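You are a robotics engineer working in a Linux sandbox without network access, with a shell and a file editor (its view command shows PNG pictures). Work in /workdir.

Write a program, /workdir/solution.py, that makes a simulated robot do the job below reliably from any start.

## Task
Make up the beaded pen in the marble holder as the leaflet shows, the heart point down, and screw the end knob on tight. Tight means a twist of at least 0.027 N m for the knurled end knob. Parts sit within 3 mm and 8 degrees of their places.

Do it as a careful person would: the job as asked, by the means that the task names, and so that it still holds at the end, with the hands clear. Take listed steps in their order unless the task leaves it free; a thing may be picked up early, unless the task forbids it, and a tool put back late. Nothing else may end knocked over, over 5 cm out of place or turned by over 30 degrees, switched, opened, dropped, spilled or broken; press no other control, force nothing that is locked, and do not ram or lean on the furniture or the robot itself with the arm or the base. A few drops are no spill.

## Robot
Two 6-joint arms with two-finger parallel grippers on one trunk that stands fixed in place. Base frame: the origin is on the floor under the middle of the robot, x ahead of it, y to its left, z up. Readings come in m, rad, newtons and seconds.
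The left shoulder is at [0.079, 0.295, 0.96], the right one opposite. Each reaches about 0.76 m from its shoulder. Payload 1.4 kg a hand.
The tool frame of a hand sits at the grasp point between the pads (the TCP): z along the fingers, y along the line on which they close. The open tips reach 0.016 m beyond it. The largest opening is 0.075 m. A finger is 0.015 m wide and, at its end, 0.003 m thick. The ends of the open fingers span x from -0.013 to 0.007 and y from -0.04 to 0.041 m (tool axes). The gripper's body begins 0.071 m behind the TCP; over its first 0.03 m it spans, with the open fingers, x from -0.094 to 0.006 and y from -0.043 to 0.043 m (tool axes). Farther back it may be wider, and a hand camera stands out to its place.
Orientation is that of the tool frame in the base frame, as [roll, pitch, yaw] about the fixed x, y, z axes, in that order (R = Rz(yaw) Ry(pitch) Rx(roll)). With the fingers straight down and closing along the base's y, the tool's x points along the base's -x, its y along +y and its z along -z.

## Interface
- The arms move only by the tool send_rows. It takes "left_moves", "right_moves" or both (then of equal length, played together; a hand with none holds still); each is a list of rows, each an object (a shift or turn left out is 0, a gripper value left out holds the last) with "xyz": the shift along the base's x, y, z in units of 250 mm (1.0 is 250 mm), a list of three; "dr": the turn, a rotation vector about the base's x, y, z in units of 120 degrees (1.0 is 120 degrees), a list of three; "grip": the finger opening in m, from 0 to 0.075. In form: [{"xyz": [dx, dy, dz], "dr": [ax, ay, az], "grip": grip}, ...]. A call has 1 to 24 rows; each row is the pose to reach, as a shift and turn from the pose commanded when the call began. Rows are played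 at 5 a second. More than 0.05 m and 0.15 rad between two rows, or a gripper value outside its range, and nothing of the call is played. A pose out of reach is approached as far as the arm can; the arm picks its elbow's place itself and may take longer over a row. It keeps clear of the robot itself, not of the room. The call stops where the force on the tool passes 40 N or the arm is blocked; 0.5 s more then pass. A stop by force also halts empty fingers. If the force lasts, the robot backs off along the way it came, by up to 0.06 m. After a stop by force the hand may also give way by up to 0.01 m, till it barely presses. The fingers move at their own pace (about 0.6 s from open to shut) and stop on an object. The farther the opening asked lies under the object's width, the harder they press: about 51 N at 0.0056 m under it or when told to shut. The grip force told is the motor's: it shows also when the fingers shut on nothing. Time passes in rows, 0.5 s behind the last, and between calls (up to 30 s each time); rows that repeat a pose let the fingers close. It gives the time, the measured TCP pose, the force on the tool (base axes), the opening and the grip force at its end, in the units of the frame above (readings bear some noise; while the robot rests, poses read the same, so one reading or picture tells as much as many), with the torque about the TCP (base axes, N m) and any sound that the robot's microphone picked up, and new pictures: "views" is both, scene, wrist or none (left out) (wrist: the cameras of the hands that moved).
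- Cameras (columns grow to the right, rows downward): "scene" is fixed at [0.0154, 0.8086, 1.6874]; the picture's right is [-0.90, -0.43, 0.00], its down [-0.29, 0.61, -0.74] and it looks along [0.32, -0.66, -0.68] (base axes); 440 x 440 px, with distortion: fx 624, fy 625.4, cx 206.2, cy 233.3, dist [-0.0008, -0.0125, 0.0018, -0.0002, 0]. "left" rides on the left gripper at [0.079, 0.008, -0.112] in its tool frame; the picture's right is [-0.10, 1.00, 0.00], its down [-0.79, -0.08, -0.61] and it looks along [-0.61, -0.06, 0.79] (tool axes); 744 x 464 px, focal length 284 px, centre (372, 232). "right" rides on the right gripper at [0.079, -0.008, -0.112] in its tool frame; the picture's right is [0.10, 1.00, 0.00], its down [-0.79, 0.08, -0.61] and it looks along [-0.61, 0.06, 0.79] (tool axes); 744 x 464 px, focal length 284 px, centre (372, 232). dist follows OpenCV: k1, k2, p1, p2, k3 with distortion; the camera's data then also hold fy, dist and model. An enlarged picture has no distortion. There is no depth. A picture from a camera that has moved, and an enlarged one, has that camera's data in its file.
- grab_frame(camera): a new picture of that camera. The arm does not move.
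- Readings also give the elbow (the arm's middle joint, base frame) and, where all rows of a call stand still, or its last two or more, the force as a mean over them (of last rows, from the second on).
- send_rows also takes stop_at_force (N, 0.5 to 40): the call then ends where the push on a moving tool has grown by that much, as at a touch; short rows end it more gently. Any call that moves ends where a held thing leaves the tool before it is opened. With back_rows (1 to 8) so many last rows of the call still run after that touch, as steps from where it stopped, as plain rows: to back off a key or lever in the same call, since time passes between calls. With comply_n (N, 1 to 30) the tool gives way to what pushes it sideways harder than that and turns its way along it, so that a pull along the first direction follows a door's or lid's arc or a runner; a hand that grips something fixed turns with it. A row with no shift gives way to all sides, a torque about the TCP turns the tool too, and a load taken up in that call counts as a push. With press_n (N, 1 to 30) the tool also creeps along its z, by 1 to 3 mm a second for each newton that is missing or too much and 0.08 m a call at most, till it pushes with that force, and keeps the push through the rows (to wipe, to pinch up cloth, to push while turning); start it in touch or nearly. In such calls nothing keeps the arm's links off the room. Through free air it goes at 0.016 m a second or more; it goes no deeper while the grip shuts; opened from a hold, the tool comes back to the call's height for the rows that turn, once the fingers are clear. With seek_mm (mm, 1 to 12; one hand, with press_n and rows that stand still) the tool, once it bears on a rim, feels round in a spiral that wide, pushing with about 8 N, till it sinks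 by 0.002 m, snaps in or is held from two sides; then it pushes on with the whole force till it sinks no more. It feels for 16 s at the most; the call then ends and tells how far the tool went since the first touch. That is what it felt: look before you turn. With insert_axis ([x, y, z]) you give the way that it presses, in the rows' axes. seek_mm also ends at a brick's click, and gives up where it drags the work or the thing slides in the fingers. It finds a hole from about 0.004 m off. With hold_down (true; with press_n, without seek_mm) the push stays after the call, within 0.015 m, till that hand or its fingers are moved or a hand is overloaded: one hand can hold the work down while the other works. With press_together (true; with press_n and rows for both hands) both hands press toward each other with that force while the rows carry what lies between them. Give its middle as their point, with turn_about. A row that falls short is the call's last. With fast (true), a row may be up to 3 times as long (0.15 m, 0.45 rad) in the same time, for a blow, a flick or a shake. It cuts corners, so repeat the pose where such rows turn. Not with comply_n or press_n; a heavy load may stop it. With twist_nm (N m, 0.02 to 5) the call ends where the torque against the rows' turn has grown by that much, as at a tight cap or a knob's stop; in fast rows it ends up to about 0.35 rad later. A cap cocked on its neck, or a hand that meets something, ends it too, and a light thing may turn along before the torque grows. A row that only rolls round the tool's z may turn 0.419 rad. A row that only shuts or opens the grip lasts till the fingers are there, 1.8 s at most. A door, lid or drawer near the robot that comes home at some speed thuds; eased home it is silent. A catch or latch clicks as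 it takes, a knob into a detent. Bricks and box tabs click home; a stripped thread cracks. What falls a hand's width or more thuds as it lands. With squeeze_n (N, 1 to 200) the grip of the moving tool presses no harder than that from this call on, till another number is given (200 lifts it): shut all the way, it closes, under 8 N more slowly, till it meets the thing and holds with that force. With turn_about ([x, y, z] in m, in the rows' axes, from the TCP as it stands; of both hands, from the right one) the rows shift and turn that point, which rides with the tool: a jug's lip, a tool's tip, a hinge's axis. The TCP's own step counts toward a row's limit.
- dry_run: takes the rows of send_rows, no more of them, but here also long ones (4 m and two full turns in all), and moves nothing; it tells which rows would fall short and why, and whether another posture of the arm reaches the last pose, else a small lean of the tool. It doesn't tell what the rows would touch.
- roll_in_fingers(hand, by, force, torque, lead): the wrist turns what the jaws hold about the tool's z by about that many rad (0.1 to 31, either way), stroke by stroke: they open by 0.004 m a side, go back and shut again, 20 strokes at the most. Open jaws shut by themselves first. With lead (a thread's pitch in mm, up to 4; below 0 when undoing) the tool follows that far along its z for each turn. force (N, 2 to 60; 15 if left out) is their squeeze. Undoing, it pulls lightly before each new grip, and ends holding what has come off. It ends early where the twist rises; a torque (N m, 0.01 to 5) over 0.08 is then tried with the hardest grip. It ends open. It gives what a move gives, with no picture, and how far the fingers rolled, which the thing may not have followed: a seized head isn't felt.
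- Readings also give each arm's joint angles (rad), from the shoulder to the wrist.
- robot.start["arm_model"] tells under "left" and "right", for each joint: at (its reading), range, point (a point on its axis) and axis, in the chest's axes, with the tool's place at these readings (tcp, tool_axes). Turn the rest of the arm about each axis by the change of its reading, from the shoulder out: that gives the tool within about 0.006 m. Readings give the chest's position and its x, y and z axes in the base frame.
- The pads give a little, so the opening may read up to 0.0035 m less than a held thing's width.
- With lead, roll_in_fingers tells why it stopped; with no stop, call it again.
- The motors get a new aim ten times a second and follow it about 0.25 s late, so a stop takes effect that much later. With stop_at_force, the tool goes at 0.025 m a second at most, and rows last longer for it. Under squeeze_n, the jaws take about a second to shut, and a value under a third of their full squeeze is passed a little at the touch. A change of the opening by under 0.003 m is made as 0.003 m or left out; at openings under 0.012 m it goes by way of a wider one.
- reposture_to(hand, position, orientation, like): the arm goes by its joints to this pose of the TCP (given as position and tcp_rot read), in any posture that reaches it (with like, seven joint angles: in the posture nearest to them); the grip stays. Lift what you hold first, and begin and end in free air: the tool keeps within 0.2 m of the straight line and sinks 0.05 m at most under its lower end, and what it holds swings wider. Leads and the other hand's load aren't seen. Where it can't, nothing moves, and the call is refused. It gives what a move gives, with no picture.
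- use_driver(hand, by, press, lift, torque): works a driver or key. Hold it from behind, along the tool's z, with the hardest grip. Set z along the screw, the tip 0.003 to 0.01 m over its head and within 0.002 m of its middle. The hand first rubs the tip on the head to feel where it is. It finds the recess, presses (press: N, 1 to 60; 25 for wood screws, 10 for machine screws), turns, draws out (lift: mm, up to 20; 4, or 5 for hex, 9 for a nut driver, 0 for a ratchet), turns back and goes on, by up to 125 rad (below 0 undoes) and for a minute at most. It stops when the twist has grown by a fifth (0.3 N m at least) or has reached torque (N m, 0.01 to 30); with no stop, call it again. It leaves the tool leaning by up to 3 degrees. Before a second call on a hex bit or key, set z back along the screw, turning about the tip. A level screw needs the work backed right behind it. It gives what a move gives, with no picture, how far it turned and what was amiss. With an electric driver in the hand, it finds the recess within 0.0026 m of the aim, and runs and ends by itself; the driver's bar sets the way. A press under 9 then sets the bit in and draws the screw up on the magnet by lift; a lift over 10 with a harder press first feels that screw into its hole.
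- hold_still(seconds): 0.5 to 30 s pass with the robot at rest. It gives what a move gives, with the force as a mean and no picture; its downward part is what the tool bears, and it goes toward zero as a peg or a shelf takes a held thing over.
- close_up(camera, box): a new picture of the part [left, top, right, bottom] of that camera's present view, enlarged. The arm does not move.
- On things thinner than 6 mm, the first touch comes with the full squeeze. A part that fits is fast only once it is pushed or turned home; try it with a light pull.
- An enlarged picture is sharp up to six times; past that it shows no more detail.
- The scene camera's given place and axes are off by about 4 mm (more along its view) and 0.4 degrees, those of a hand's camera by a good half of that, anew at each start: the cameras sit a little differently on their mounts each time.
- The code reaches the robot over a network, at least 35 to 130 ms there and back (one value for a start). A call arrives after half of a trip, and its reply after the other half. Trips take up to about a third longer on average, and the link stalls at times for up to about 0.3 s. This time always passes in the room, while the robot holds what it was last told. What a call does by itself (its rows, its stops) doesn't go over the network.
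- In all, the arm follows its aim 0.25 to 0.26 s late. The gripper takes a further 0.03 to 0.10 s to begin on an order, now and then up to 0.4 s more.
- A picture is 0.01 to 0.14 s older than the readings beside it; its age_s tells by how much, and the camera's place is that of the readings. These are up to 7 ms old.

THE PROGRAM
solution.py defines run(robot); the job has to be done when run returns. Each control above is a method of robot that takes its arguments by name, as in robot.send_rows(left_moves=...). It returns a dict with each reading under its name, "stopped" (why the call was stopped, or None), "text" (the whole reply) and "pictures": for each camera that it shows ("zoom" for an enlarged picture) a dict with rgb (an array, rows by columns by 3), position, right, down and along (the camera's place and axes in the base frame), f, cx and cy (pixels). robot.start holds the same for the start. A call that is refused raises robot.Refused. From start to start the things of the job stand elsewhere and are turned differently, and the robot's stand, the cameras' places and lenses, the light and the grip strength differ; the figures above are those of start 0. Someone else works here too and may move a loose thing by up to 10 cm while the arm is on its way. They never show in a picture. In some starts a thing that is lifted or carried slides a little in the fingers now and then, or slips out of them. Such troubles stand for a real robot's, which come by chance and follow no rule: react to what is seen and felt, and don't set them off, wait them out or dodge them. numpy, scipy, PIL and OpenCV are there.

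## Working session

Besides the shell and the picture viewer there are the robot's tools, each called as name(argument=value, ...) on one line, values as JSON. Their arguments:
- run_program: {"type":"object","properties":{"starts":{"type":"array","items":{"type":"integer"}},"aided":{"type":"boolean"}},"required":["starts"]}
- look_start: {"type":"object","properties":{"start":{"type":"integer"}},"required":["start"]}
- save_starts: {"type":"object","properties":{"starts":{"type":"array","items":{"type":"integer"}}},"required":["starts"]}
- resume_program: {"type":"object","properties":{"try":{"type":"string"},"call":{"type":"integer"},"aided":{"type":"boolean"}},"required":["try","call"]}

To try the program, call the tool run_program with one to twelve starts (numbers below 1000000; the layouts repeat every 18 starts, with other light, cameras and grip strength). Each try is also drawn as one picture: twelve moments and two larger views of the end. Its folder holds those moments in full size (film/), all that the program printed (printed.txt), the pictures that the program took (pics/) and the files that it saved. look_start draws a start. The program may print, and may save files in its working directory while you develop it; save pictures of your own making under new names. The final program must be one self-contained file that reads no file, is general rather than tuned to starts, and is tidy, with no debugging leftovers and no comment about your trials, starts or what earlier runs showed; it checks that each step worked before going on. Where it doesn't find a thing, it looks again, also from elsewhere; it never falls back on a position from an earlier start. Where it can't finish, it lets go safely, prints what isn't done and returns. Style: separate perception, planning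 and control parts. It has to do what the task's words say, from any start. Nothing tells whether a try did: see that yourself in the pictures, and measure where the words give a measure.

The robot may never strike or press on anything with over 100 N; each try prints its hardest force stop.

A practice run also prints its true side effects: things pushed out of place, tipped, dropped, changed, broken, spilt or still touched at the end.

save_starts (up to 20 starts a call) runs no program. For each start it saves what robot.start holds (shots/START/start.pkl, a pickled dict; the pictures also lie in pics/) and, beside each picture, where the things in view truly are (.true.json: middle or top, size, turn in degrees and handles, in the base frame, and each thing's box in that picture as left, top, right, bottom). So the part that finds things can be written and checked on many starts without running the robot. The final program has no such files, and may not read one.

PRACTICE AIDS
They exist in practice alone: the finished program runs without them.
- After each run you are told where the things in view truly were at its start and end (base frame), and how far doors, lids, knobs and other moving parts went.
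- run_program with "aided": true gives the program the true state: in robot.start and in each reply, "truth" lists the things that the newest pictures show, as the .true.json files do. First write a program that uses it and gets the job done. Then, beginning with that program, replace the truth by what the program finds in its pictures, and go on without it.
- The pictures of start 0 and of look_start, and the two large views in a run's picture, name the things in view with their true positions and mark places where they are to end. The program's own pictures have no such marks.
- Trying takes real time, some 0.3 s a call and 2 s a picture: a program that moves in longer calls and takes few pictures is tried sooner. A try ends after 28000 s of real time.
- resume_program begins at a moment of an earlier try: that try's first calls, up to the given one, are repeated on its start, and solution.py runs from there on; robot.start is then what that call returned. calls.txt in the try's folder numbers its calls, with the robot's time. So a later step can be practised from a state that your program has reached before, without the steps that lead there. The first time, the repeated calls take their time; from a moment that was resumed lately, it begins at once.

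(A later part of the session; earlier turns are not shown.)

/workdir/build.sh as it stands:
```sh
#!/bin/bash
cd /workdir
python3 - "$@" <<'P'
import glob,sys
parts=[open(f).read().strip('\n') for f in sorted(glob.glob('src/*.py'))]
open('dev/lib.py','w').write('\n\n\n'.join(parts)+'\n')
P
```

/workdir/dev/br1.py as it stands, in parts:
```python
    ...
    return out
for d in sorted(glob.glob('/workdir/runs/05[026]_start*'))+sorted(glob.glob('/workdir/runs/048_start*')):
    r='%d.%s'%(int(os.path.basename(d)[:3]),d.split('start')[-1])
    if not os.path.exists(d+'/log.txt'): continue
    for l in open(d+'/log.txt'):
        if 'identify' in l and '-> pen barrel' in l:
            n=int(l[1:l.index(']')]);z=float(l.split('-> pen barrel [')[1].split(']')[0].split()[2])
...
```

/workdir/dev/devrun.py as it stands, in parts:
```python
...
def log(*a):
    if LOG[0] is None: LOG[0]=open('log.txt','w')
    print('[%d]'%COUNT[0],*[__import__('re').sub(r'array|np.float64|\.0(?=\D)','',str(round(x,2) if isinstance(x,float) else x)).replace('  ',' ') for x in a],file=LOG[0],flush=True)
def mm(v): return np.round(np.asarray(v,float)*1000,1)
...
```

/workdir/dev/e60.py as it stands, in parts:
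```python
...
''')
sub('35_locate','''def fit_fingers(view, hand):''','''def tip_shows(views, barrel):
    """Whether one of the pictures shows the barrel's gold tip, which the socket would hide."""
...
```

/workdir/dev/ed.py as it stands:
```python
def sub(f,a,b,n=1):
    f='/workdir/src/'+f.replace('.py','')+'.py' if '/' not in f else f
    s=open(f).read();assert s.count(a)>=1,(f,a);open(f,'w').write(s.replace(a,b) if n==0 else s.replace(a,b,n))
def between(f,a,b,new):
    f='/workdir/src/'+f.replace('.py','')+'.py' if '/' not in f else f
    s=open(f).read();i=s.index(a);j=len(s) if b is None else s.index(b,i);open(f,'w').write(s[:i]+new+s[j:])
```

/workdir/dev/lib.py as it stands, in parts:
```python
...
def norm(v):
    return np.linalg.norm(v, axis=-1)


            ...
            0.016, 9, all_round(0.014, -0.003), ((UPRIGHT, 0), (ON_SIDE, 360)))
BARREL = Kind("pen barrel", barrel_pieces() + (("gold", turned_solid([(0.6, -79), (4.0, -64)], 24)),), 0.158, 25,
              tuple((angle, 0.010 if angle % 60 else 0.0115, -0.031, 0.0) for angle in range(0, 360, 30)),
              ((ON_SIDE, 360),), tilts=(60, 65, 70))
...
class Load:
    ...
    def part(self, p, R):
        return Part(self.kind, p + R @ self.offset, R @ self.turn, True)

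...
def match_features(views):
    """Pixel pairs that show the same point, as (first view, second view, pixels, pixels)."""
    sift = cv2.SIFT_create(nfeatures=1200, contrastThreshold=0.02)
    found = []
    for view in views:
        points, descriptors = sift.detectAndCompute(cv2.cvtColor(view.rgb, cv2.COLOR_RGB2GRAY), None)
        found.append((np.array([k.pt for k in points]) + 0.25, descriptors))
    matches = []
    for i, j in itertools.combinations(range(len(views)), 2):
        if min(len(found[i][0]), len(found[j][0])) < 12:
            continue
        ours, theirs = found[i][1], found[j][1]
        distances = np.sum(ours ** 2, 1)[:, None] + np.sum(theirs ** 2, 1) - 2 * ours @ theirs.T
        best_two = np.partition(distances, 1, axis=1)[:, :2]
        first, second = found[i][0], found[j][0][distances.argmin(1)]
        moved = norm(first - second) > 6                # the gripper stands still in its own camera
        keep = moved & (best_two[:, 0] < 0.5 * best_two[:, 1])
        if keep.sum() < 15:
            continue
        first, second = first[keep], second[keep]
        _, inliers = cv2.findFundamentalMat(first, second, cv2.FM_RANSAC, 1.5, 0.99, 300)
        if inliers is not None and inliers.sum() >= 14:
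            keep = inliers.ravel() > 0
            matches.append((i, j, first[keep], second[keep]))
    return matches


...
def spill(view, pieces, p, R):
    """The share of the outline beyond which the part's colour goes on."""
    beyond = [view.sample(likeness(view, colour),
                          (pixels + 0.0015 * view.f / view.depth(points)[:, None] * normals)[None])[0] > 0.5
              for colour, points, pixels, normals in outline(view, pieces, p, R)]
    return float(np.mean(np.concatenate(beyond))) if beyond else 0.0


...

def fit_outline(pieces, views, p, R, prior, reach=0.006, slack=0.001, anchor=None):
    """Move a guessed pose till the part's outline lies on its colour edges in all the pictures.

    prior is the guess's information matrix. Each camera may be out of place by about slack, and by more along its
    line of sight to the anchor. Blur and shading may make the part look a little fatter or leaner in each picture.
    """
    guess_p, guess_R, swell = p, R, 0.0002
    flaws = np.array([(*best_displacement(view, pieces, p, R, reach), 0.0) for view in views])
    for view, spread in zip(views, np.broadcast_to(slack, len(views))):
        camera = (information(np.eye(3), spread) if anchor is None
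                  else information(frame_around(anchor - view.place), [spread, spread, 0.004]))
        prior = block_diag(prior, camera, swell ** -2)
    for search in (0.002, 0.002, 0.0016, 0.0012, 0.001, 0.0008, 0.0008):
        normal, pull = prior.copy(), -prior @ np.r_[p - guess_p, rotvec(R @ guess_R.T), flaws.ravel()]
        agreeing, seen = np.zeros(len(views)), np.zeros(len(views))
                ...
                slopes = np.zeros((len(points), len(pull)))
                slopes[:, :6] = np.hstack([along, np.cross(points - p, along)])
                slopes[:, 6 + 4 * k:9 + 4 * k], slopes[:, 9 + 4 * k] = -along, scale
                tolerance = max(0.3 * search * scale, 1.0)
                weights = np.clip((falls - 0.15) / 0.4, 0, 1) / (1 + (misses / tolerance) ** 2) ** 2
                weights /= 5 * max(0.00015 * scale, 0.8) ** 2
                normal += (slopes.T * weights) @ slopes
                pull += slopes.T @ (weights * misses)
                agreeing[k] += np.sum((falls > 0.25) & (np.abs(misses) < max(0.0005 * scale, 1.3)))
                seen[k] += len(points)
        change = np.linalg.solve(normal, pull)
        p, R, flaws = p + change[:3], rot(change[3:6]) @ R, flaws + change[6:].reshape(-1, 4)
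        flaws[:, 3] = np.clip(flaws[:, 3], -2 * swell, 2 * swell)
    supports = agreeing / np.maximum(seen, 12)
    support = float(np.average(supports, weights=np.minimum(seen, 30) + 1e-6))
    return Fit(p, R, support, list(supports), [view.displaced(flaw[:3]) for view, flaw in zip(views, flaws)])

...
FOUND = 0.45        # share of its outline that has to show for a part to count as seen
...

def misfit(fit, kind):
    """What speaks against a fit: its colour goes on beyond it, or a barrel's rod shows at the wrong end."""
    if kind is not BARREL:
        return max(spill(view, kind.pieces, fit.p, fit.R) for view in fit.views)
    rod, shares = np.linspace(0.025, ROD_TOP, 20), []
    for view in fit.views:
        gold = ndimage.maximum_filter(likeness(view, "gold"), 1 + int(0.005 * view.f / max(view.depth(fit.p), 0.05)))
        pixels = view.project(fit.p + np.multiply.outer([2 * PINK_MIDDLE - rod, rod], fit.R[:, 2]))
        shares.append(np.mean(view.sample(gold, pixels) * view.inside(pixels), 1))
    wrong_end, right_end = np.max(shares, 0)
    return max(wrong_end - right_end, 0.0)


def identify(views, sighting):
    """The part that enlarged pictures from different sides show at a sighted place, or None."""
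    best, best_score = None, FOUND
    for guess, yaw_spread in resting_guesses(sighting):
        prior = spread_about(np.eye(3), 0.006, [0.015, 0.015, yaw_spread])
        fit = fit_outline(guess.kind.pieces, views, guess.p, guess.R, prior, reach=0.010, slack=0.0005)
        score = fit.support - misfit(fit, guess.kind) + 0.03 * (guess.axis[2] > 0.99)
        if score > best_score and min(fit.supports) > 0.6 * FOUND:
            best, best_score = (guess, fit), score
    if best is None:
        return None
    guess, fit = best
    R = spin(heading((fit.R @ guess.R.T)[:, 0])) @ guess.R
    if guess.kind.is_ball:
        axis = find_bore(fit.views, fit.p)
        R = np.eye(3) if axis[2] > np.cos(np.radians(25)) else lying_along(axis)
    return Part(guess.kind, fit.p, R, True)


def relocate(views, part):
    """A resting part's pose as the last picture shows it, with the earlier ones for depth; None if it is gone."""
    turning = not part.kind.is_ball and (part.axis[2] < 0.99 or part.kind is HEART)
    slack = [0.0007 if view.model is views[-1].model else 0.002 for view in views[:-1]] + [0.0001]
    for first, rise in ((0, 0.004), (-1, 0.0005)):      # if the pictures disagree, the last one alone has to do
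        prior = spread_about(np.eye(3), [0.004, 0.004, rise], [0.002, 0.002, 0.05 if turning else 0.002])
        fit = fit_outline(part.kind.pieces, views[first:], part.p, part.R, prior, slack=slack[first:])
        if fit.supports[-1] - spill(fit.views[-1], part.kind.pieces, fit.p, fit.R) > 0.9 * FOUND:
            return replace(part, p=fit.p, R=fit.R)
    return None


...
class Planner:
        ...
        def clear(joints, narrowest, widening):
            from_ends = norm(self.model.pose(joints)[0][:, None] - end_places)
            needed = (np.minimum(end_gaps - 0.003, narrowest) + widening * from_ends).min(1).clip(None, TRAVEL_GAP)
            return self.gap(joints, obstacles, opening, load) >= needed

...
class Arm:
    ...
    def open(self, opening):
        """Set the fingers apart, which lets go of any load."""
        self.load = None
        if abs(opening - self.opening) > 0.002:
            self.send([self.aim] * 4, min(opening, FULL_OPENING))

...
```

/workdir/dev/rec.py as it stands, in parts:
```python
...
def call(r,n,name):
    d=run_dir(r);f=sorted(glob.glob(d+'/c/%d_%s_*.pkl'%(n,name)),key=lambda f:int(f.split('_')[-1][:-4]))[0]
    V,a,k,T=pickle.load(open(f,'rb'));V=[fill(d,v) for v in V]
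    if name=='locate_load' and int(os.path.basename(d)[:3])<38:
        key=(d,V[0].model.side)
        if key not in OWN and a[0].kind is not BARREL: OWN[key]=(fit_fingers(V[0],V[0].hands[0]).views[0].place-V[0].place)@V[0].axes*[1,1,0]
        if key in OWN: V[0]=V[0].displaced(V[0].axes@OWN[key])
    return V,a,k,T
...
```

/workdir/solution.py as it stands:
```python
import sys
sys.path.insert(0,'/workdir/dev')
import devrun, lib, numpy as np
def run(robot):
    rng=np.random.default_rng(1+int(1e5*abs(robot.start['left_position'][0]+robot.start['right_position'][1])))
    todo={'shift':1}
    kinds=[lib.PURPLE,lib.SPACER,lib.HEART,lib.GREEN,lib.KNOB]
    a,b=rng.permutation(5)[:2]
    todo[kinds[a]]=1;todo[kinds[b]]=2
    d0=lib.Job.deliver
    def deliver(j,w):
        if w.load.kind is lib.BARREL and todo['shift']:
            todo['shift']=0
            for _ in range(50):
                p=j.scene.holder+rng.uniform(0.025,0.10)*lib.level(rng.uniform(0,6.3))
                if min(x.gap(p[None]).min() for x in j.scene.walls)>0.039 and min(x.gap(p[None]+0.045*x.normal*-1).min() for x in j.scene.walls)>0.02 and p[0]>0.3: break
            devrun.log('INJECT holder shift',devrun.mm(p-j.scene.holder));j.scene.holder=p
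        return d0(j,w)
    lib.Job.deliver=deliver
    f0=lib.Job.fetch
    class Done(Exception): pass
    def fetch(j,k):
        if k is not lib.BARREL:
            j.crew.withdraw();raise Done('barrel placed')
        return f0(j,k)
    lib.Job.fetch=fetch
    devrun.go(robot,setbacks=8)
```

View /workdir/a.png

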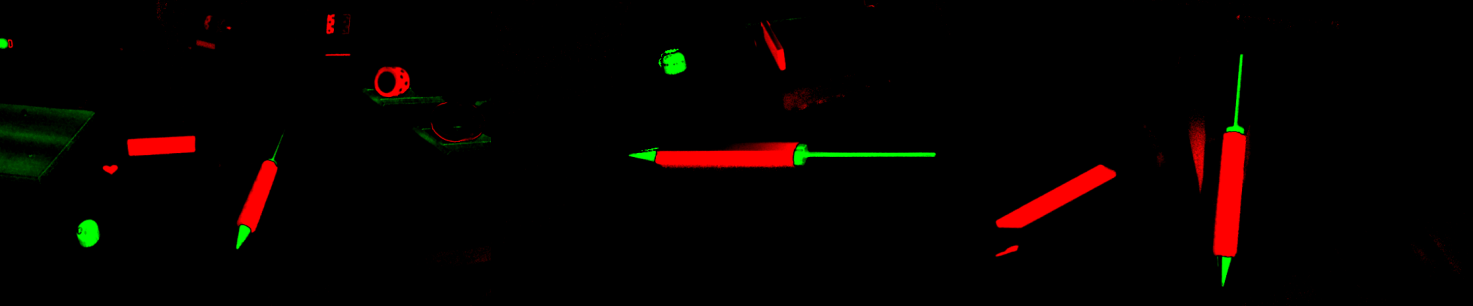

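```bash
cd /workdir && export OMP_NUM_THREADS=1 && cat > dev/e61.py <<'EOF'
from ed import *
sub('30_fit','''def fit_outline(pieces, views, p, R, prior, reach=0.006, slack=0.001, anchor=None):''','''def fit_outline(pieces, views, p, R, prior, reach=0.006, slack=0.001, anchor=None, leeway=0.0005):''')
sub('30_fit','''line of sight to the anchor. Blur and shading may make the part look a little fatter or leaner in each picture.
''','''line of sight to the anchor. Blur and shading may make the part look a little fatter or leaner in each picture.
    An edge that is found within leeway of the outline bears it out.
''')
sub('30_fit','''max(0.0005 * scale, 1.3)))''','''max(leeway * scale, 1.3)))''')
sub('35_locate','''def identify(views, sighting):''','''def fit_resting(part, views, prior, **options):
    """The barrel's edges get more leeway: its roll is not known, and it tints the table beside it."""
    leeway = 0.001 if part.kind is BARREL else 0.0005
    return fit_outline(part.kind.pieces, views, part.p, part.R, prior, leeway=leeway, **options)


def identify(views, sighting):''')
sub('35_locate','''fit_outline(guess.kind.pieces, views, guess.p, guess.R, prior, reach=0.010, slack=0.0005)''','''fit_resting(guess, views, prior, reach=0.010, slack=0.0005)''')
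sub('35_locate','''fit_outline(part.kind.pieces, views[first:], part.p, part.R, prior, slack=slack[first:])''','''fit_resting(part, views[first:], prior, slack=slack[first:])''')
EOF
cd dev && PYTHONPATH=.:$PYTHONPATH python3 e61.py && cd .. && ./build.sh && cat > dev/br3.py <<'EOF'
from rec import *
import lib
F=[]
f0=lib.fit_outline
def f(*a,**k):
    r=f0(*a,**k);F.append(r);return r
lib.fit_outline=f
for d in sorted(glob.glob('/workdir/runs/05[026]_start*')):
    r='%d.%s'%(int(os.path.basename(d)[:3]),d.split('start')[-1])
    if not os.path.exists(d+'/log.txt'): continue
    for l in open(d+'/log.txt'):
        n=int(l[1:l.index(']')]) if l[0]=='[' else 0
        if ' identify' in l and '] pen barrel' in l:
            if r=='52.233' and n>300: continue
            V,a,k,T=call(r,n,'identify');F.clear();p=identify(V,*a)
            print(r,n,'ID  ',l[l.rindex('['):-1],'->',np.round(max(F,key=lambda f:f.support).supports,2).tolist(),'None' if '-> None' in l else l.split('-> pen barrel ')[1].split(']')[0],p and mm(p.p),p and norm(p.p-T['pen barrel'][0]['centre'])<0.02,flush=True)
        if ' relocate' in l:
            V,a,k,T=call(r,n,'relocate')
            if a[0].kind is not BARREL: continue
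            F.clear();p=relocate(V,*a)
            print(r,n,'RE  ',l[l.rindex('['):-1],'->',np.round(F[-1].supports,2).tolist(),'None' if 'None' in l else '',p and mm(p.p-a[0].p),flush=True)
EOF
cd dev && PYTHONPATH=.:$PYTHONPATH python3 br3.py > ../cache/br3.txt; awk '{print}' ../cache/br3.txt | cut -c1-150 | grep -v "ID   \[0.[789][0-9]*, 0.[6789]" | grep -v "RE .*, 0.[6789][0-9]*\] -> " | head -90
```

```text
50.212 63 ID   [0.67, 0.58] -> [0.99, 0.83] [502.9 338.8 752.5 [502.8 339.3 753.1] True
50.212 69 RE   [0.73, 0.49, 0.57] -> [1.0, 0.83, 0.96]  [-0.1  0.7  0.5]
50.215 67 ID   [0.71, 0.53] -> [0.86, 0.79] [381.5 196. 754.2 [382.1 195.8 754.3] True
50.215 72 RE   [0.7, 0.54, 0.58] -> [0.88, 0.8, 0.8]  [-0.4  0.1  0.2]
50.215 88 ID   [0.51, 0.7] -> [0.6, 0.96] [419.2 19. 740.8 [420.   19.1 739.8] True
50.215 95 RE   [0.51, 0.66, 0.57] -> [0.55, 0.91, 0.95]  [ 0.7  0.1 -0.3]
50.215 114 ID   [0.46, 0.71] -> [0.48, 1.0] [419.9 41.2 739.5 [420.   41.7 739.7] True
50.215 119 RE   [0.43, 0.73, 0.55] -> [0.44, 0.99, 0.91]  [ 0.4  0.8 -0. ]
50.215 133 ID   [0.58, 0.71] -> [0.7, 0.97] [418.7 40.2 739.2 [418.6  39.8 739. ] True
50.215 203 ID   [0.4, 0.68] -> [0.81, 0.55] [418.4 37.3 739.1 [418.4  37.3 739.1] True
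50.215 225 ID   [0.48, 0.54] -> [0.87, 0.3] [420.2 142.8 739.6 [420.2 142.8 739.6] True
50.215 229 RE   [0.28, 0.56, 0.53] -> [0.37, 0.6, 0.7]  [ 0.5 -2.1 -2.1]
50.215 248 ID   [0.43, 0.54] -> [0.46, 0.6] [418.6 147.7 737.5 [418.6 147.7 737.5] True
50.215 253 RE   [0.53] -> [0.38, 0.54, 0.74]  [-1.5 -0.7 -0.8]
50.215 273 ID   [0.54, 0.67] -> [0.39, 0.97] [421.1 139.8 735.7 [421.3 139.6 736.8] True
50.215 277 RE   [0.42, 0.66, 0.53] -> [0.49, 0.78, 0.69]  [-0.5  1.4  0.5]
50.215 348 ID   [0.55, 0.65] -> [0.73, 0.68] [418.8 138.9 738.4 [418.8 138.9 738.4] True
50.215 352 RE   [0.54, 0.51, 0.45] -> [0.72, 0.54, 0.92]  [-1.  -0.4 -0.2]
50.215 370 ID   [0.53, 0.73] -> [0.53, 0.98] [420.6 43. 738.7 [420.6  43.  738.7] True
50.215 376 RE   [0.39, 0.74, 0.54] -> [0.39, 0.98, 0.97]  [-1.6 -1.5  0.6]
50.215 394 ID   [0.5, 0.71] -> [0.52, 0.99] [421.9 39.7 739.2 [421.9  39.7 739.2] True
50.215 423 ID   [0.54, 0.53] -> [0.61, 0.56] [419.4 39. 739.7 [419.4  39.  739.7] True
50.215 499 ID   [0.65, 0.83] -> [0.66, 0.99] [418.8 39.9 739.6 [418.8  39.9 739.6] True
50.217 65 ID   [0.69, 0.91] -> [0.91, 0.99] [489.7 250.5 756.3 [489.6 250.5 756.2] True
50.217 71 RE   [0.76, 0.73, 0.55] -> [0.9, 0.99, 0.81]  [-0.7 -0.   0.3]
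50.233 96 ID   [0.56, 0.73] -> [0.59, 0.99] [421.2 60.8 738.7 [421.2  60.8 738.7] True
50.235 64 ID   [0.62, 0.9] -> [0.76, 0.99] [489.8 251.3 754.6 [489.8 251.3 754.5] True
52.225 193 ID   [0.51, 0.74] -> [0.55, 0.91] [500.8 163.3 737.6 [500.8 163.3 737.6] True
52.225 215 ID   [0.9, 0.59] -> [1.0, 0.65] [357.2 101.8 740.  [357.4 101.8 739.9] True
52.225 219 RE   [0.94, 0.56, 0.44] -> [0.68] None None
52.225 283 ID   [0.52, 0.61] -> [0.89, 0.7] [357.7 102.5 740.7 [357.7 102.5 740.7] True
52.225 287 RE   [0.47, 0.65, 0.51] -> [0.87, 0.72, 0.93]  [-0.7 -0.4  0.5]
52.231 152 ID   [0.59, 0.51] -> [0.75, 0.53] [495.4 240.5 745.  [496.  240.7 742.9] True
52.231 156 RE   [0.51, 0.55, 0.59] -> [0.75, 0.7, 0.74]  [-0.1 -0.4 -0.5]
52.231 172 ID   [0.62, 0.96] -> [0.65, 1.0] [414.7 101.9 743.4 [414.7 101.9 743.4] True
52.231 176 RE   [0.42, 0.95, 0.37] -> [0.48, 0.99, 0.69] None [-0.5  0.3 -0.1]
52.231 214 ID   [0.67, 0.8] -> [0.87, 1.0] [414.9 102.5 743.6 [414.6 102.9 743.5] True
52.231 220 RE   [0.7, 0.84, 0.53] -> [0.98, 1.0, 0.97]  [-0.8  0.7  0.6]
52.233 100 ID   [0.88, 0.5] -> [0.98, 0.67] [379.9 195.9 757.  [379.9 195.9 757. ] True
52.233 187 ID   [0.66, 0.09] -> [0.7, 0.13] None None None
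52.233 192 ID   [0.33, 0.18] -> [0.33, 0.2] None None None
52.233 239 ID   [0.24, 0.06] -> [0.27, 0.13] None None None
52.233 245 ID   [0.19, 0.17] -> [0.31, 0.15] None None None
52.233 288 ID   [0.61, 0.09] -> [0.72, 0.14] None None None
52.233 293 ID   [0.07, 0.04] -> [0.11, 0.04] None None None
56.217 70 RE   [0.77, 0.73, 0.55] -> [0.91, 0.99, 0.95]  [-0.6 -0.6  0.6]
56.227 61 ID   [0.65, 0.83] -> [0.97, 0.98] [505.6 136.5 752.  [505.5 136.6 751.9] True
56.230 143 ID   [0.63, 0.5] -> [0.82, 0.71] [421.9 117.6 742.2 [421.9 117.6 742.2] True
56.230 151 RE   [0.64, 0.51, 0.52] -> [0.81, 0.7, 0.75]  [ 0.9 -0.4 -0. ]
56.230 171 ID   [0.37, 0.67] -> [0.39, 0.84] [ 420.7 -217.2 738.6 [ 420.2 -219.8  740.6] True
56.230 175 RE   [0.31, 0.69, 0.31] -> [0.59] None None
56.230 240 ID   [0.71, 0.46] -> [0.95, 0.46] [ 421. -217.8 739.4 [ 421.  -217.8  739.4] True
56.230 244 RE   [0.72, 0.44, 0.45] -> [0.97, 0.45, 0.8]  [-1.9 -1.2  1.4]
```

```bash
cd /workdir && export OMP_NUM_THREADS=1 && cat > dev/e62.py <<'EOF'
from ed import *
sub('35_locate','''        if fit.supports[-1] - spill(fit.views[-1], part.kind.pieces, fit.p, fit.R) > 0.9 * FOUND:
''','''        if fit.supports[-1] - misfit(part.kind, fit, fit.views[-1:]) > 0.9 * FOUND:
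''')
sub('35_locate','''def misfit(fit, kind):''','''def misfit(kind, fit, views):''')
sub('35_locate','''        return max(spill(view, kind.pieces, fit.p, fit.R) for view in fit.views)
''','''        return max(spill(view, kind.pieces, fit.p, fit.R) for view in views)
''')
sub('35_locate','''    for view in fit.views:
        gold =''','''    for view in views:
        gold =''')
sub('35_locate','''misfit(fit, guess.kind)''','''misfit(guess.kind, fit, fit.views)''')
EOF
cd dev && PYTHONPATH=.:$PYTHONPATH python3 e62.py && cd .. && ./build.sh && sed -i "s/        if ' identify' in l and/        if 0 and ' identify' in l and/" dev/br3.py && cd dev && PYTHONPATH=.:$PYTHONPATH python3 br3.py > ../cache/br3.txt; wc -l ../cache/br3.txt; grep None ../cache/br3.txt; grep -n misfit lib.py; cd ..; cp dev/lib.py solution.py; awk 'length>120' solution.py; python3 -m pyflakes solution.py 2>&1 | head
```

```text
53 ../cache/br3.txt
52.225 219 RE   [0.94, 0.56, 0.44] -> [0.95, 0.62, 0.6] None [-0.5  0.5  0.7]
52.231 176 RE   [0.42, 0.95, 0.37] -> [0.48, 0.99, 0.69] None [-0.5  0.3 -0.1]
56.230 175 RE   [0.31, 0.69, 0.31] -> [0.33, 0.83, 0.45] None [-0.7 -0.6  0.6]
1257:def misfit(kind, fit, views):
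1282:        score = fit.support - misfit(guess.kind, fit, fit.views) + 0.03 * (guess.axis[2] > 0.99)
1302:        if fit.supports[-1] - misfit(part.kind, fit, fit.views[-1:]) > 0.9 * FOUND:
python3.13: No module named pyflakes
```

run_program(starts=[252,253,254,255,256,257,258,259,260,261,262,263])

```text
start 252: the program ran to its end; ended at 1501 s after 725 calls; force stops 0; side effects: none; picture: runs/057_start252/film.png
truly, at the start (base frame, m): marble pen holder middle [0.407, 0.258, 0.762], turned -4.0 degrees; pen barrel middle [0.511, 0.178, 0.761], turned 104.0 degrees; purple bead middle [0.482, -0.141, 0.757], turned 15.0 degrees; gold spacer middle [0.397, -0.055, 0.744], turned -7.0 degrees; heart bead middle [0.437, 0.041, 0.75], turned -147.0 degrees; gold spacer middle [0.579, 0.079, 0.744], turned -62.0 degrees; green bead middle [0.388, -0.091, 0.747], turned -125.0 degrees; knurled end knob middle [0.427, 0.181, 0.748], turned -3.0 degrees; pen rest middle [0.504, 0.206, 0.75], turned -76.0 degrees; purple washi roll middle [0.454, -0.573, 0.767], turned 0.0 degrees; green washi roll middle [0.454, -0.628, 0.767], turned 0.0 degrees; roll rest middle [0.455, -0.6, 0.745], turned -90.0 degrees; washi dispenser middle [0.487, -0.27, 0.78], turned -90.0 degrees; pink washi roll middle [0.544, -0.573, 0.767], turned 0.0 degrees; roll rest middle [0.545, -0.6, 0.745], turned -90.0 degrees; wooden spindle middle [0.499, -0.719, 0.76], turned 0.0 degrees
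truly, at the end (base frame, m): marble pen holder middle [0.407, 0.258, 0.762], turned -4.0 degrees; pen barrel middle [0.407, 0.258, 0.827], turned -11.0 degrees; purple bead middle [0.407, 0.258, 0.843], turned 25.0 degrees; gold spacer middle [0.408, 0.258, 0.882], turned 48.0 degrees; heart bead middle [0.407, 0.257, 0.868], turned 160.0 degrees; gold spacer middle [0.407, 0.258, 0.854], turned -65.0 degrees; green bead middle [0.407, 0.257, 0.893], turned -81.0 degrees; knurled end knob middle [0.407, 0.258, 0.91], turned 40.0 degrees; purple washi roll middle [0.454, -0.573, 0.767], turned 0.0 degrees; washi dispenser middle [0.487, -0.27, 0.78], turned -90.0 degrees; roll rest middle [0.455, -0.6, 0.745], turned -90.0 degrees; green washi roll middle [0.454, -0.628, 0.767], turned 0.0 degrees; pen rest middle [0.504, 0.206, 0.75], turned -76.0 degrees; pink washi roll middle [0.544, -0.573, 0.767], turned 0.0 degrees
Setback: the green bead is not to be seen
The pen is made up and its knob is tight.

start 253: the program ran to its end; ended at 1409 s after 693 calls; force stops 0; side effects: none; picture: runs/057_start253/film.png
truly, at the start (base frame, m): marble pen holder middle [0.517, 0.098, 0.762], turned 15.0 degrees; pen barrel middle [0.489, 0.246, 0.761], turned 102.0 degrees; purple bead middle [0.566, -0.082, 0.747], turned -27.0 degrees; gold spacer middle [0.376, -0.008, 0.744], turned 122.0 degrees; heart bead middle [0.391, 0.267, 0.75], turned -131.0 degrees; gold spacer middle [0.581, -0.122, 0.744], turned -163.0 degrees; green bead middle [0.415, 0.162, 0.747], turned 51.0 degrees; knurled end knob middle [0.596, 0.056, 0.748], turned 157.0 degrees; pen rest middle [0.483, 0.275, 0.75], turned -78.0 degrees; bead board middle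 [0.485, -0.06, 0.748], turned -90.0 degrees; washi dispenser middle [0.488, -0.22, 0.78], turned -90.0 degrees; leaflet middle [0.704, 0.09, 0.883], turned -90.0 degrees
truly, at the end (base frame, m): marble pen holder middle [0.517, 0.098, 0.762], turned 14.0 degrees; pen barrel middle [0.517, 0.098, 0.827], turned -52.0 degrees; purple bead middle [0.516, 0.097, 0.843], turned 5.0 degrees; gold spacer middle [0.517, 0.098, 0.854], turned 123.0 degrees; heart bead middle [0.517, 0.097, 0.868], turned 149.0 degrees; gold spacer middle [0.517, 0.097, 0.882], turned -85.0 degrees; green bead middle [0.517, 0.097, 0.893], turned 26.0 degrees; knurled end knob middle [0.517, 0.097, 0.91], turned 150.0 degrees; purple washi roll middle [0.454, -0.522, 0.767], turned 0.0 degrees; green washi roll middle [0.454, -0.577, 0.767], turned 0.0 degrees; roll rest middle [0.455, -0.55, 0.745], turned -90.0 degrees; pen rest middle [0.483, 0.275, 0.75], turned -78.0 degrees; washi dispenser middle [0.488, -0.22, 0.78], turned -90.0 degrees; pink washi roll middle [0.544, -0.523, 0.767], turned 0.0 degrees; roll rest middle [0.545, -0.55, 0.745], turned -90.0 degrees; wooden spindle middle [0.499, -0.669, 0.76], turned 0.0 degrees
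The pen is made up and its knob is tight.

start 254: the program ran to its end; ended at 1685 s after 796 calls; force stops 0; side effects: none; picture: runs/057_start254/film.png
truly, at the start (base frame, m): marble pen holder middle [0.602, 0.073, 0.762], turned 9.0 degrees; pen barrel middle [0.571, 0.233, 0.761], turned 120.0 degrees; purple bead middle [0.443, -0.11, 0.747], turned -104.0 degrees; gold spacer middle [0.65, 0.193, 0.744], turned -88.0 degrees; heart bead middle [0.437, 0.06, 0.75], turned 12.0 degrees; gold spacer middle [0.529, -0.005, 0.744], turned 156.0 degrees; green bead middle [0.521, 0.045, 0.747], turned -62.0 degrees; knurled end knob middle [0.488, 0.111, 0.748], turned 98.0 degrees; pen rest middle [0.556, 0.258, 0.75], turned -60.0 degrees; bead board middle [0.535, -0.11, 0.748], turned -90.0 degrees; washi dispenser middle [0.537, -0.27, 0.78], turned -90.0 degrees
truly, at the end (base frame, m): marble pen holder middle [0.602, 0.073, 0.762], turned 8.0 degrees; pen barrel middle [0.602, 0.073, 0.827], turned -59.0 degrees; purple bead middle [0.602, 0.073, 0.843], turned -113.0 degrees; gold spacer middle [0.601, 0.073, 0.854], turned -68.0 degrees; heart bead middle [0.602, 0.072, 0.868], turned -15.0 degrees; gold spacer middle [0.602, 0.073, 0.882], turned 152.0 degrees; green bead middle [0.602, 0.073, 0.893], turned -24.0 degrees; knurled end knob middle [0.602, 0.073, 0.91], turned 81.0 degrees; purple washi roll middle [0.504, -0.573, 0.767], turned 0.0 degrees; washi dispenser middle [0.537, -0.27, 0.78], turned -90.0 degrees; roll rest middle [0.505, -0.6, 0.745], turned -90.0 degrees; green washi roll middle [0.504, -0.628, 0.767], turned 0.0 degrees; pen rest middle [0.557, 0.259, 0.75], turned -59.0 degrees
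Setback: the pen is not where it stood
Setback: the green bead is not where it lay
The pen is made up and its knob is tight.

start 255: the program ran to its end; ended at 1597 s after 757 calls; force stops 0; side effects: none; picture: runs/057_start255/film.png
truly, at the start (base frame, m): marble pen holder middle [0.486, 0.095, 0.762], turned 9.0 degrees; pen barrel middle [0.421, 0.284, 0.761], turned 95.0 degrees; purple bead middle [0.57, -0.102, 0.747], turned 118.0 degrees; gold spacer middle [0.469, 0.174, 0.744], turned -113.0 degrees; heart bead middle [0.574, 0.023, 0.75], turned 65.0 degrees; gold spacer middle [0.398, 0.009, 0.744], turned 2.0 degrees; green bead middle [0.365, 0.039, 0.747], turned -165.0 degrees; knurled end knob middle [0.497, 0.216, 0.748], turned 128.0 degrees; washi dispenser middle [0.487, -0.22, 0.78], turned -90.0 degrees; bead board middle [0.485, -0.06, 0.748], turned -90.0 degrees; pen rest middle [0.419, 0.313, 0.75], turned -85.0 degrees
truly, at the end (base frame, m): marble pen holder middle [0.486, 0.096, 0.762], turned 9.0 degrees; pen barrel middle [0.486, 0.096, 0.827], turned -57.0 degrees; purple bead middle [0.486, 0.096, 0.843], turned 168.0 degrees; gold spacer middle [0.487, 0.096, 0.882], turned -137.0 degrees; heart bead middle [0.487, 0.096, 0.868], turned 13.0 degrees; gold spacer middle [0.486, 0.096, 0.854], turned 13.0 degrees; green bead middle [0.486, 0.096, 0.893], turned -136.0 degrees; knurled end knob middle [0.486, 0.096, 0.91], turned 122.0 degrees; pen rest middle [0.419, 0.313, 0.75], turned -85.0 degrees; purple washi roll middle [0.454, -0.523, 0.767], turned 0.0 degrees; green washi roll middle [0.454, -0.578, 0.767], turned 0.0 degrees; roll rest middle [0.455, -0.55, 0.745], turned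 -90.0 degrees; washi dispenser middle [0.487, -0.22, 0.78], turned -90.0 degrees; pink washi roll middle [0.544, -0.523, 0.767], turned 0.0 degrees; roll rest middle [0.545, -0.55, 0.745], turned -90.0 degrees; wooden spindle middle [0.499, -0.669, 0.76], turned 0.0 degrees
Setback: the pen is not where it stood
Setback: the gold spacer is not where it lay
The pen is made up and its knob is tight.

start 256: the program ran to its end; ended at 1398 s after 676 calls; force stops 0; side effects: none; picture: runs/057_start256/film.png
truly, at the start (base frame, m): marble pen holder middle [0.41, 0.158, 0.762], turned -180.0 degrees; pen barrel middle [0.56, 0.12, 0.761], turned 82.0 degrees; purple bead middle [0.461, -0.018, 0.747], turned -145.0 degrees; gold spacer middle [0.457, -0.122, 0.754], turned 150.0 degrees; heart bead middle [0.386, -0.187, 0.75], turned 38.0 degrees; gold spacer middle [0.566, -0.204, 0.744], turned 33.0 degrees; green bead middle [0.504, 0.004, 0.747], turned -23.0 degrees; knurled end knob middle [0.551, 0.003, 0.748], turned -42.0 degrees; bead board middle [0.483, -0.137, 0.748], turned -90.0 degrees; washi dispenser middle [0.487, -0.32, 0.78], turned -90.0 degrees; pen rest middle [0.564, 0.149, 0.75], turned -98.0 degrees; leaflet middle [0.685, 0.027, 0.883], turned -91.0 degrees
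truly, at the end (base frame, m): marble pen holder middle [0.41, 0.158, 0.762], turned -180.0 degrees; pen barrel middle [0.41, 0.158, 0.827], turned -5.0 degrees; purple bead middle [0.41, 0.158, 0.843], turned -133.0 degrees; gold spacer middle [0.411, 0.158, 0.882], turned -160.0 degrees; heart bead middle [0.41, 0.158, 0.868], turned 44.0 degrees; gold spacer middle [0.411, 0.158, 0.854], turned 95.0 degrees; green bead middle [0.41, 0.158, 0.893], turned -10.0 degrees; knurled end knob middle [0.41, 0.158, 0.91], turned -30.0 degrees; washi dispenser middle [0.487, -0.32, 0.78], turned -90.0 degrees; purple washi roll middle [0.454, -0.623, 0.767], turned 0.0 degrees; roll rest middle [0.455, -0.65, 0.745], turned -90.0 degrees; green washi roll middle [0.454, -0.678, 0.767], turned 0.0 degrees; bead board middle [0.483, -0.137, 0.748], turned -90.0 degrees; pink washi roll middle [0.544, -0.623, 0.767], turned 0.0 degrees
The pen is made up and its knob is tight.

start 257: the program ran to its end; ended at 1425 s after 690 calls; force stops 0; side effects: none; picture: runs/057_start257/film.png
truly, at the start (base frame, m): marble pen holder middle [0.56, 0.133, 0.762], turned -148.0 degrees; pen barrel middle [0.542, 0.291, 0.761], turned 109.0 degrees; purple bead middle [0.454, 0.002, 0.747], turned -22.0 degrees; gold spacer middle [0.438, 0.06, 0.744], turned 157.0 degrees; heart bead middle [0.61, 0.271, 0.75], turned 80.0 degrees; gold spacer middle [0.458, 0.245, 0.744], turned 17.0 degrees; green bead middle [0.636, 0.032, 0.747], turned -23.0 degrees; knurled end knob middle [0.459, 0.135, 0.748], turned 33.0 degrees; pen rest middle [0.532, 0.319, 0.75], turned -71.0 degrees; washi dispenser middle [0.538, -0.17, 0.78], turned -90.0 degrees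; bead board middle [0.535, -0.01, 0.748], turned -90.0 degrees; leaflet middle [0.754, 0.14, 0.883], turned -90.0 degrees
truly, at the end (base frame, m): marble pen holder middle [0.56, 0.133, 0.762], turned -148.0 degrees; pen barrel middle [0.56, 0.133, 0.827], turned -33.0 degrees; purple bead middle [0.56, 0.133, 0.843], turned -20.0 degrees; gold spacer middle [0.56, 0.133, 0.882], turned 148.0 degrees; heart bead middle [0.56, 0.133, 0.868], turned 54.0 degrees; gold spacer middle [0.56, 0.133, 0.854], turned -2.0 degrees; green bead middle [0.56, 0.133, 0.893], turned -44.0 degrees; knurled end knob middle [0.56, 0.133, 0.91], turned 38.0 degrees; purple washi roll middle [0.504, -0.472, 0.767], turned 0.0 degrees; green washi roll middle [0.504, -0.527, 0.767], turned 0.0 degrees; roll rest middle [0.505, -0.5, 0.745], turned -90.0 degrees; pen rest middle [0.532, 0.319, 0.75], turned -71.0 degrees; pink washi roll middle [0.594, -0.473, 0.767], turned 0.0 degrees
The pen is made up and its knob is tight.

start 258: the program ran to its end; ended at 1400 s after 662 calls; force stops 0; side effects: none; picture: runs/057_start258/film.png
truly, at the start (base frame, m): marble pen holder middle [0.503, 0.097, 0.762], turned 177.0 degrees; pen barrel middle [0.503, 0.236, 0.761], turned 70.0 degrees; purple bead middle [0.439, -0.073, 0.757], turned 126.0 degrees; gold spacer middle [0.453, -0.016, 0.754], turned -155.0 degrees; heart bead middle [0.419, 0.327, 0.75], turned -40.0 degrees; gold spacer middle [0.544, -0.021, 0.744], turned 28.0 degrees; green bead middle [0.386, 0.084, 0.747], turned 104.0 degrees; knurled end knob middle [0.414, 0.037, 0.748], turned -47.0 degrees; pen rest middle [0.513, 0.264, 0.75], turned -110.0 degrees; green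 washi roll middle [0.454, -0.578, 0.767], turned 0.0 degrees; roll rest middle [0.455, -0.55, 0.745], turned -90.0 degrees; washi dispenser middle [0.487, -0.22, 0.78], turned -90.0 degrees; leaflet middle [0.674, 0.141, 0.883], turned -82.0 degrees; roll rest middle [0.545, -0.55, 0.745], turned -90.0 degrees; wooden spindle middle [0.499, -0.669, 0.76], turned 0.0 degrees; spindle rest middle [0.5, -0.675, 0.745], turned -90.0 degrees
truly, at the end (base frame, m): marble pen holder middle [0.503, 0.097, 0.762], turned 175.0 degrees; pen barrel middle [0.503, 0.097, 0.827], turned -71.0 degrees; purple bead middle [0.503, 0.098, 0.843], turned 110.0 degrees; gold spacer middle [0.502, 0.097, 0.854], turned -153.0 degrees; heart bead middle [0.503, 0.097, 0.868], turned -30.0 degrees; gold spacer middle [0.503, 0.097, 0.882], turned 38.0 degrees; green bead middle [0.503, 0.097, 0.893], turned 118.0 degrees; knurled end knob middle [0.503, 0.097, 0.91], turned -34.0 degrees; purple washi roll middle [0.454, -0.523, 0.767], turned 0.0 degrees; green washi roll middle [0.454, -0.578, 0.767], turned 0.0 degrees; roll rest middle [0.455, -0.55, 0.745], turned -90.0 degrees; pen rest middle [0.513, 0.264, 0.75], turned -110.0 degrees; washi dispenser middle [0.487, -0.22, 0.78], turned -90.0 degrees; pink washi roll middle [0.544, -0.523, 0.767], turned 0.0 degrees; roll rest middle [0.545, -0.55, 0.745], turned -90.0 degrees; wooden spindle middle [0.499, -0.669, 0.76], turned 0.0 degrees
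The pen is made up and its knob is tight.

start 259: the program ran to its end; ended at 1663 s after 792 calls; force stops 0; side effects: none; picture: runs/057_start259/film.png
truly, at the start (base frame, m): marble pen holder middle [0.546, -0.025, 0.762], turned -69.0 degrees; pen barrel middle [0.537, 0.163, 0.761], turned 125.0 degrees; purple bead middle [0.425, -0.029, 0.747], turned 131.0 degrees; gold spacer middle [0.424, 0.044, 0.744], turned 38.0 degrees; heart bead middle [0.366, -0.129, 0.75], turned 56.0 degrees; gold spacer middle [0.48, 0.062, 0.744], turned 120.0 degrees; green bead middle [0.568, -0.18, 0.747], turned 85.0 degrees; knurled end knob middle [0.515, -0.156, 0.747], turned -78.0 degrees; bead board middle [0.457, -0.169, 0.748], turned -80.0 degrees; washi dispenser middle [0.487, -0.32, 0.78], turned -90.0 degrees; pen rest middle [0.521, 0.187, 0.75], turned -55.0 degrees
truly, at the end (base frame, m): marble pen holder middle [0.562, 0.042, 0.762], turned -73.0 degrees; pen barrel middle [0.562, 0.041, 0.827], turned -19.0 degrees; purple bead middle [0.562, 0.042, 0.843], turned 128.0 degrees; gold spacer middle [0.562, 0.041, 0.882], turned 20.0 degrees; heart bead middle [0.562, 0.041, 0.868], turned 132.0 degrees; gold spacer middle [0.562, 0.041, 0.854], turned 119.0 degrees; green bead middle [0.562, 0.041, 0.893], turned 147.0 degrees; knurled end knob middle [0.563, 0.041, 0.91], turned -55.0 degrees; washi dispenser middle [0.487, -0.32, 0.78], turned -90.0 degrees; purple washi roll middle [0.454, -0.623, 0.767], turned 0.0 degrees; bead board middle [0.455, -0.17, 0.748], turned -80.0 degrees; roll rest middle [0.455, -0.65, 0.745], turned -90.0 degrees; green washi roll middle [0.454, -0.678, 0.767], turned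 0.0 degrees; pen rest middle [0.52, 0.186, 0.75], turned -55.0 degrees
Setback: the holder's socket does not show
The pen is made up and its knob is tight.

start 260: the program ran to its end; ended at 1531 s after 699 calls; force stops 0; side effects: none; picture: runs/057_start260/film.png
truly, at the start (base frame, m): marble pen holder middle [0.521, 0.175, 0.762], turned 93.0 degrees; pen barrel middle [0.519, 0.352, 0.761], turned 94.0 degrees; purple bead middle [0.397, -0.06, 0.747], turned 52.0 degrees; gold spacer middle [0.405, -0.01, 0.744], turned 88.0 degrees; heart bead middle [0.398, 0.244, 0.75], turned -94.0 degrees; gold spacer middle [0.507, 0.082, 0.754], turned -28.0 degrees; green bead middle [0.407, 0.065, 0.747], turned 42.0 degrees; knurled end knob middle [0.402, 0.137, 0.748], turned -38.0 degrees; washi dispenser middle [0.487, -0.12, 0.78], turned -90.0 degrees; bead board middle [0.499, 0.035, 0.748], turned -101.0 degrees; pen rest middle [0.517, 0.381, 0.75], turned -86.0 degrees; leaflet middle [0.681, 0.213, 0.883], turned -88.0 degrees
truly, at the end (base frame, m): marble pen holder middle [0.521, 0.175, 0.762], turned 93.0 degrees; pen barrel middle [0.521, 0.175, 0.827], turned -33.0 degrees; purple bead middle [0.521, 0.175, 0.843], turned 85.0 degrees; gold spacer middle [0.521, 0.174, 0.882], turned 105.0 degrees; heart bead middle [0.521, 0.174, 0.868], turned -24.0 degrees; gold spacer middle [0.521, 0.175, 0.854], turned -5.0 degrees; green bead middle [0.521, 0.175, 0.893], turned 36.0 degrees; knurled end knob middle [0.521, 0.174, 0.91], turned -14.0 degrees; purple washi roll middle [0.454, -0.423, 0.767], turned 0.0 degrees; green washi roll middle [0.454, -0.478, 0.767], turned 0.0 degrees; roll rest middle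 [0.455, -0.45, 0.745], turned -90.0 degrees; pen rest middle [0.516, 0.381, 0.75], turned -86.0 degrees; pink washi roll middle [0.544, -0.423, 0.767], turned 0.0 degrees; wooden spindle middle [0.499, -0.569, 0.76], turned 0.0 degrees; roll rest middle [0.545, -0.45, 0.745], turned -90.0 degrees; spindle rest middle [0.5, -0.575, 0.745], turned -90.0 degrees
Setback: the purple bead is not where it lay
The pen is made up and its knob is tight.

start 261: the program ran to its end; ended at 1653 s after 789 calls; force stops 0; side effects: none; picture: runs/057_start261/film.png
truly, at the start (base frame, m): marble pen holder middle [0.509, 0.066, 0.762], turned 141.0 degrees; pen barrel middle [0.339, 0.139, 0.761], turned 133.0 degrees; purple bead middle [0.573, 0.067, 0.747], turned -142.0 degrees; gold spacer middle [0.378, 0.031, 0.744], turned -130.0 degrees; heart bead middle [0.492, -0.085, 0.75], turned 64.0 degrees; gold spacer middle [0.389, 0.19, 0.744], turned -96.0 degrees; green bead middle [0.446, -0.004, 0.747], turned 1.0 degrees; knurled end knob middle [0.657, -0.009, 0.748], turned 171.0 degrees; pen rest middle [0.32, 0.161, 0.75], turned -47.0 degrees; leaflet middle [0.625, 0.23, 0.883], turned -45.0 degrees; bead board middle [0.598, -0.053, 0.748], turned -45.0 degrees
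truly, at the end (base frame, m): marble pen holder middle [0.483, 0.149, 0.762], turned 138.0 degrees; pen barrel middle [0.483, 0.15, 0.827], turned -107.0 degrees; purple bead middle [0.483, 0.15, 0.843], turned 117.0 degrees; gold spacer middle [0.483, 0.15, 0.882], turned -115.0 degrees; heart bead middle [0.483, 0.15, 0.868], turned 42.0 degrees; gold spacer middle [0.483, 0.15, 0.854], turned -97.0 degrees; green bead middle [0.483, 0.15, 0.893], turned 19.0 degrees; knurled end knob middle [0.483, 0.15, 0.91], turned -179.0 degrees; pen rest middle [0.32, 0.161, 0.75], turned -47.0 degrees; leaflet middle [0.628, 0.232, 0.883], turned -46.0 degrees
Setback: the barrel has gone down beside the holder
The pen is made up and its knob is tight.

start 262: the program ran to its end; ended at 1536 s after 720 calls; force stops 0; side effects: none; picture: runs/057_start262/film.png
truly, at the start (base frame, m): marble pen holder middle [0.32, 0.159, 0.762], turned -162.0 degrees; pen barrel middle [0.43, 0.23, 0.761], turned 113.0 degrees; purple bead middle [0.551, -0.088, 0.747], turned -9.0 degrees; gold spacer middle [0.338, -0.189, 0.744], turned 173.0 degrees; heart bead middle [0.529, -0.02, 0.75], turned -63.0 degrees; gold spacer middle [0.518, 0.125, 0.744], turned 61.0 degrees; green bead middle [0.429, 0.098, 0.747], turned 115.0 degrees; knurled end knob middle [0.517, -0.214, 0.748], turned 79.0 degrees; pen rest middle [0.419, 0.257, 0.75], turned -67.0 degrees; bead board middle [0.435, -0.11, 0.748], turned -90.0 degrees; washi dispenser middle [0.438, -0.27, 0.78], turned -90.0 degrees; leaflet middle [0.654, 0.04, 0.883], turned -90.0 degrees
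truly, at the end (base frame, m): marble pen holder middle [0.32, 0.158, 0.762], turned -163.0 degrees; pen barrel middle [0.32, 0.158, 0.827], turned -110.0 degrees; purple bead middle [0.32, 0.158, 0.843], turned 31.0 degrees; gold spacer middle [0.32, 0.158, 0.854], turned -166.0 degrees; heart bead middle [0.32, 0.158, 0.868], turned -42.0 degrees; gold spacer middle [0.32, 0.158, 0.882], turned 34.0 degrees; green bead middle [0.32, 0.158, 0.893], turned 118.0 degrees; knurled end knob middle [0.32, 0.158, 0.91], turned -148.0 degrees; purple washi roll middle [0.404, -0.572, 0.767], turned 0.0 degrees; washi dispenser middle [0.438, -0.27, 0.78], turned -90.0 degrees; pen rest middle [0.419, 0.257, 0.75], turned -67.0 degrees; roll rest middle [0.405, -0.6, 0.745], turned -90.0 degrees; green washi roll middle [0.404, -0.627, 0.767], turned 0.0 degrees; pink washi roll middle [0.494, -0.573, 0.767], turned 0.0 degrees; roll rest middle [0.495, -0.6, 0.745], turned -90.0 degrees; bead board middle [0.435, -0.11, 0.748], turned -90.0 degrees
Setback: the gold spacer is not where it lay
The pen is made up and its knob is tight.

start 263: the program ran to its end; ended at 1410 s after 684 calls; force stops 0; side effects: none; picture: runs/057_start263/film.png
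truly, at the start (base frame, m): marble pen holder middle [0.543, -0.018, 0.762], turned 121.0 degrees; pen barrel middle [0.509, 0.14, 0.761], turned 61.0 degrees; purple bead middle [0.46, -0.103, 0.757], turned -21.0 degrees; gold spacer middle [0.439, 0.144, 0.744], turned 14.0 degrees; heart bead middle [0.413, 0.035, 0.75], turned -108.0 degrees; gold spacer middle [0.51, -0.185, 0.754], turned -74.0 degrees; green bead middle [0.402, 0.122, 0.747], turned -85.0 degrees; knurled end knob middle [0.401, -0.142, 0.748], turned -70.0 degrees; bead board middle [0.485, -0.16, 0.748], turned -90.0 degrees; pen rest middle [0.523, 0.166, 0.75], turned -119.0 degrees; washi dispenser middle [0.487, -0.32, 0.78], turned -90.0 degrees; leaflet middle [0.702, 0.001, 0.883], turned -91.0 degrees
truly, at the end (base frame, m): marble pen holder middle [0.543, -0.018, 0.762], turned 120.0 degrees; pen barrel middle [0.543, -0.018, 0.827], turned -66.0 degrees; purple bead middle [0.542, -0.018, 0.843], turned 11.0 degrees; gold spacer middle [0.542, -0.019, 0.882], turned -4.0 degrees; heart bead middle [0.542, -0.018, 0.868], turned -162.0 degrees; gold spacer middle [0.542, -0.019, 0.854], turned -116.0 degrees; green bead middle [0.542, -0.018, 0.893], turned -114.0 degrees; knurled end knob middle [0.543, -0.018, 0.91], turned -70.0 degrees; washi dispenser middle [0.487, -0.32, 0.78], turned -90.0 degrees; purple washi roll middle [0.454, -0.623, 0.767], turned 0.0 degrees; roll rest middle [0.455, -0.65, 0.745], turned -90.0 degrees; bead board middle [0.485, -0.16, 0.748], turned -90.0 degrees; green washi roll middle [0.454, -0.678, 0.767], turned 0.0 degrees
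The pen is made up and its knob is tight.
```

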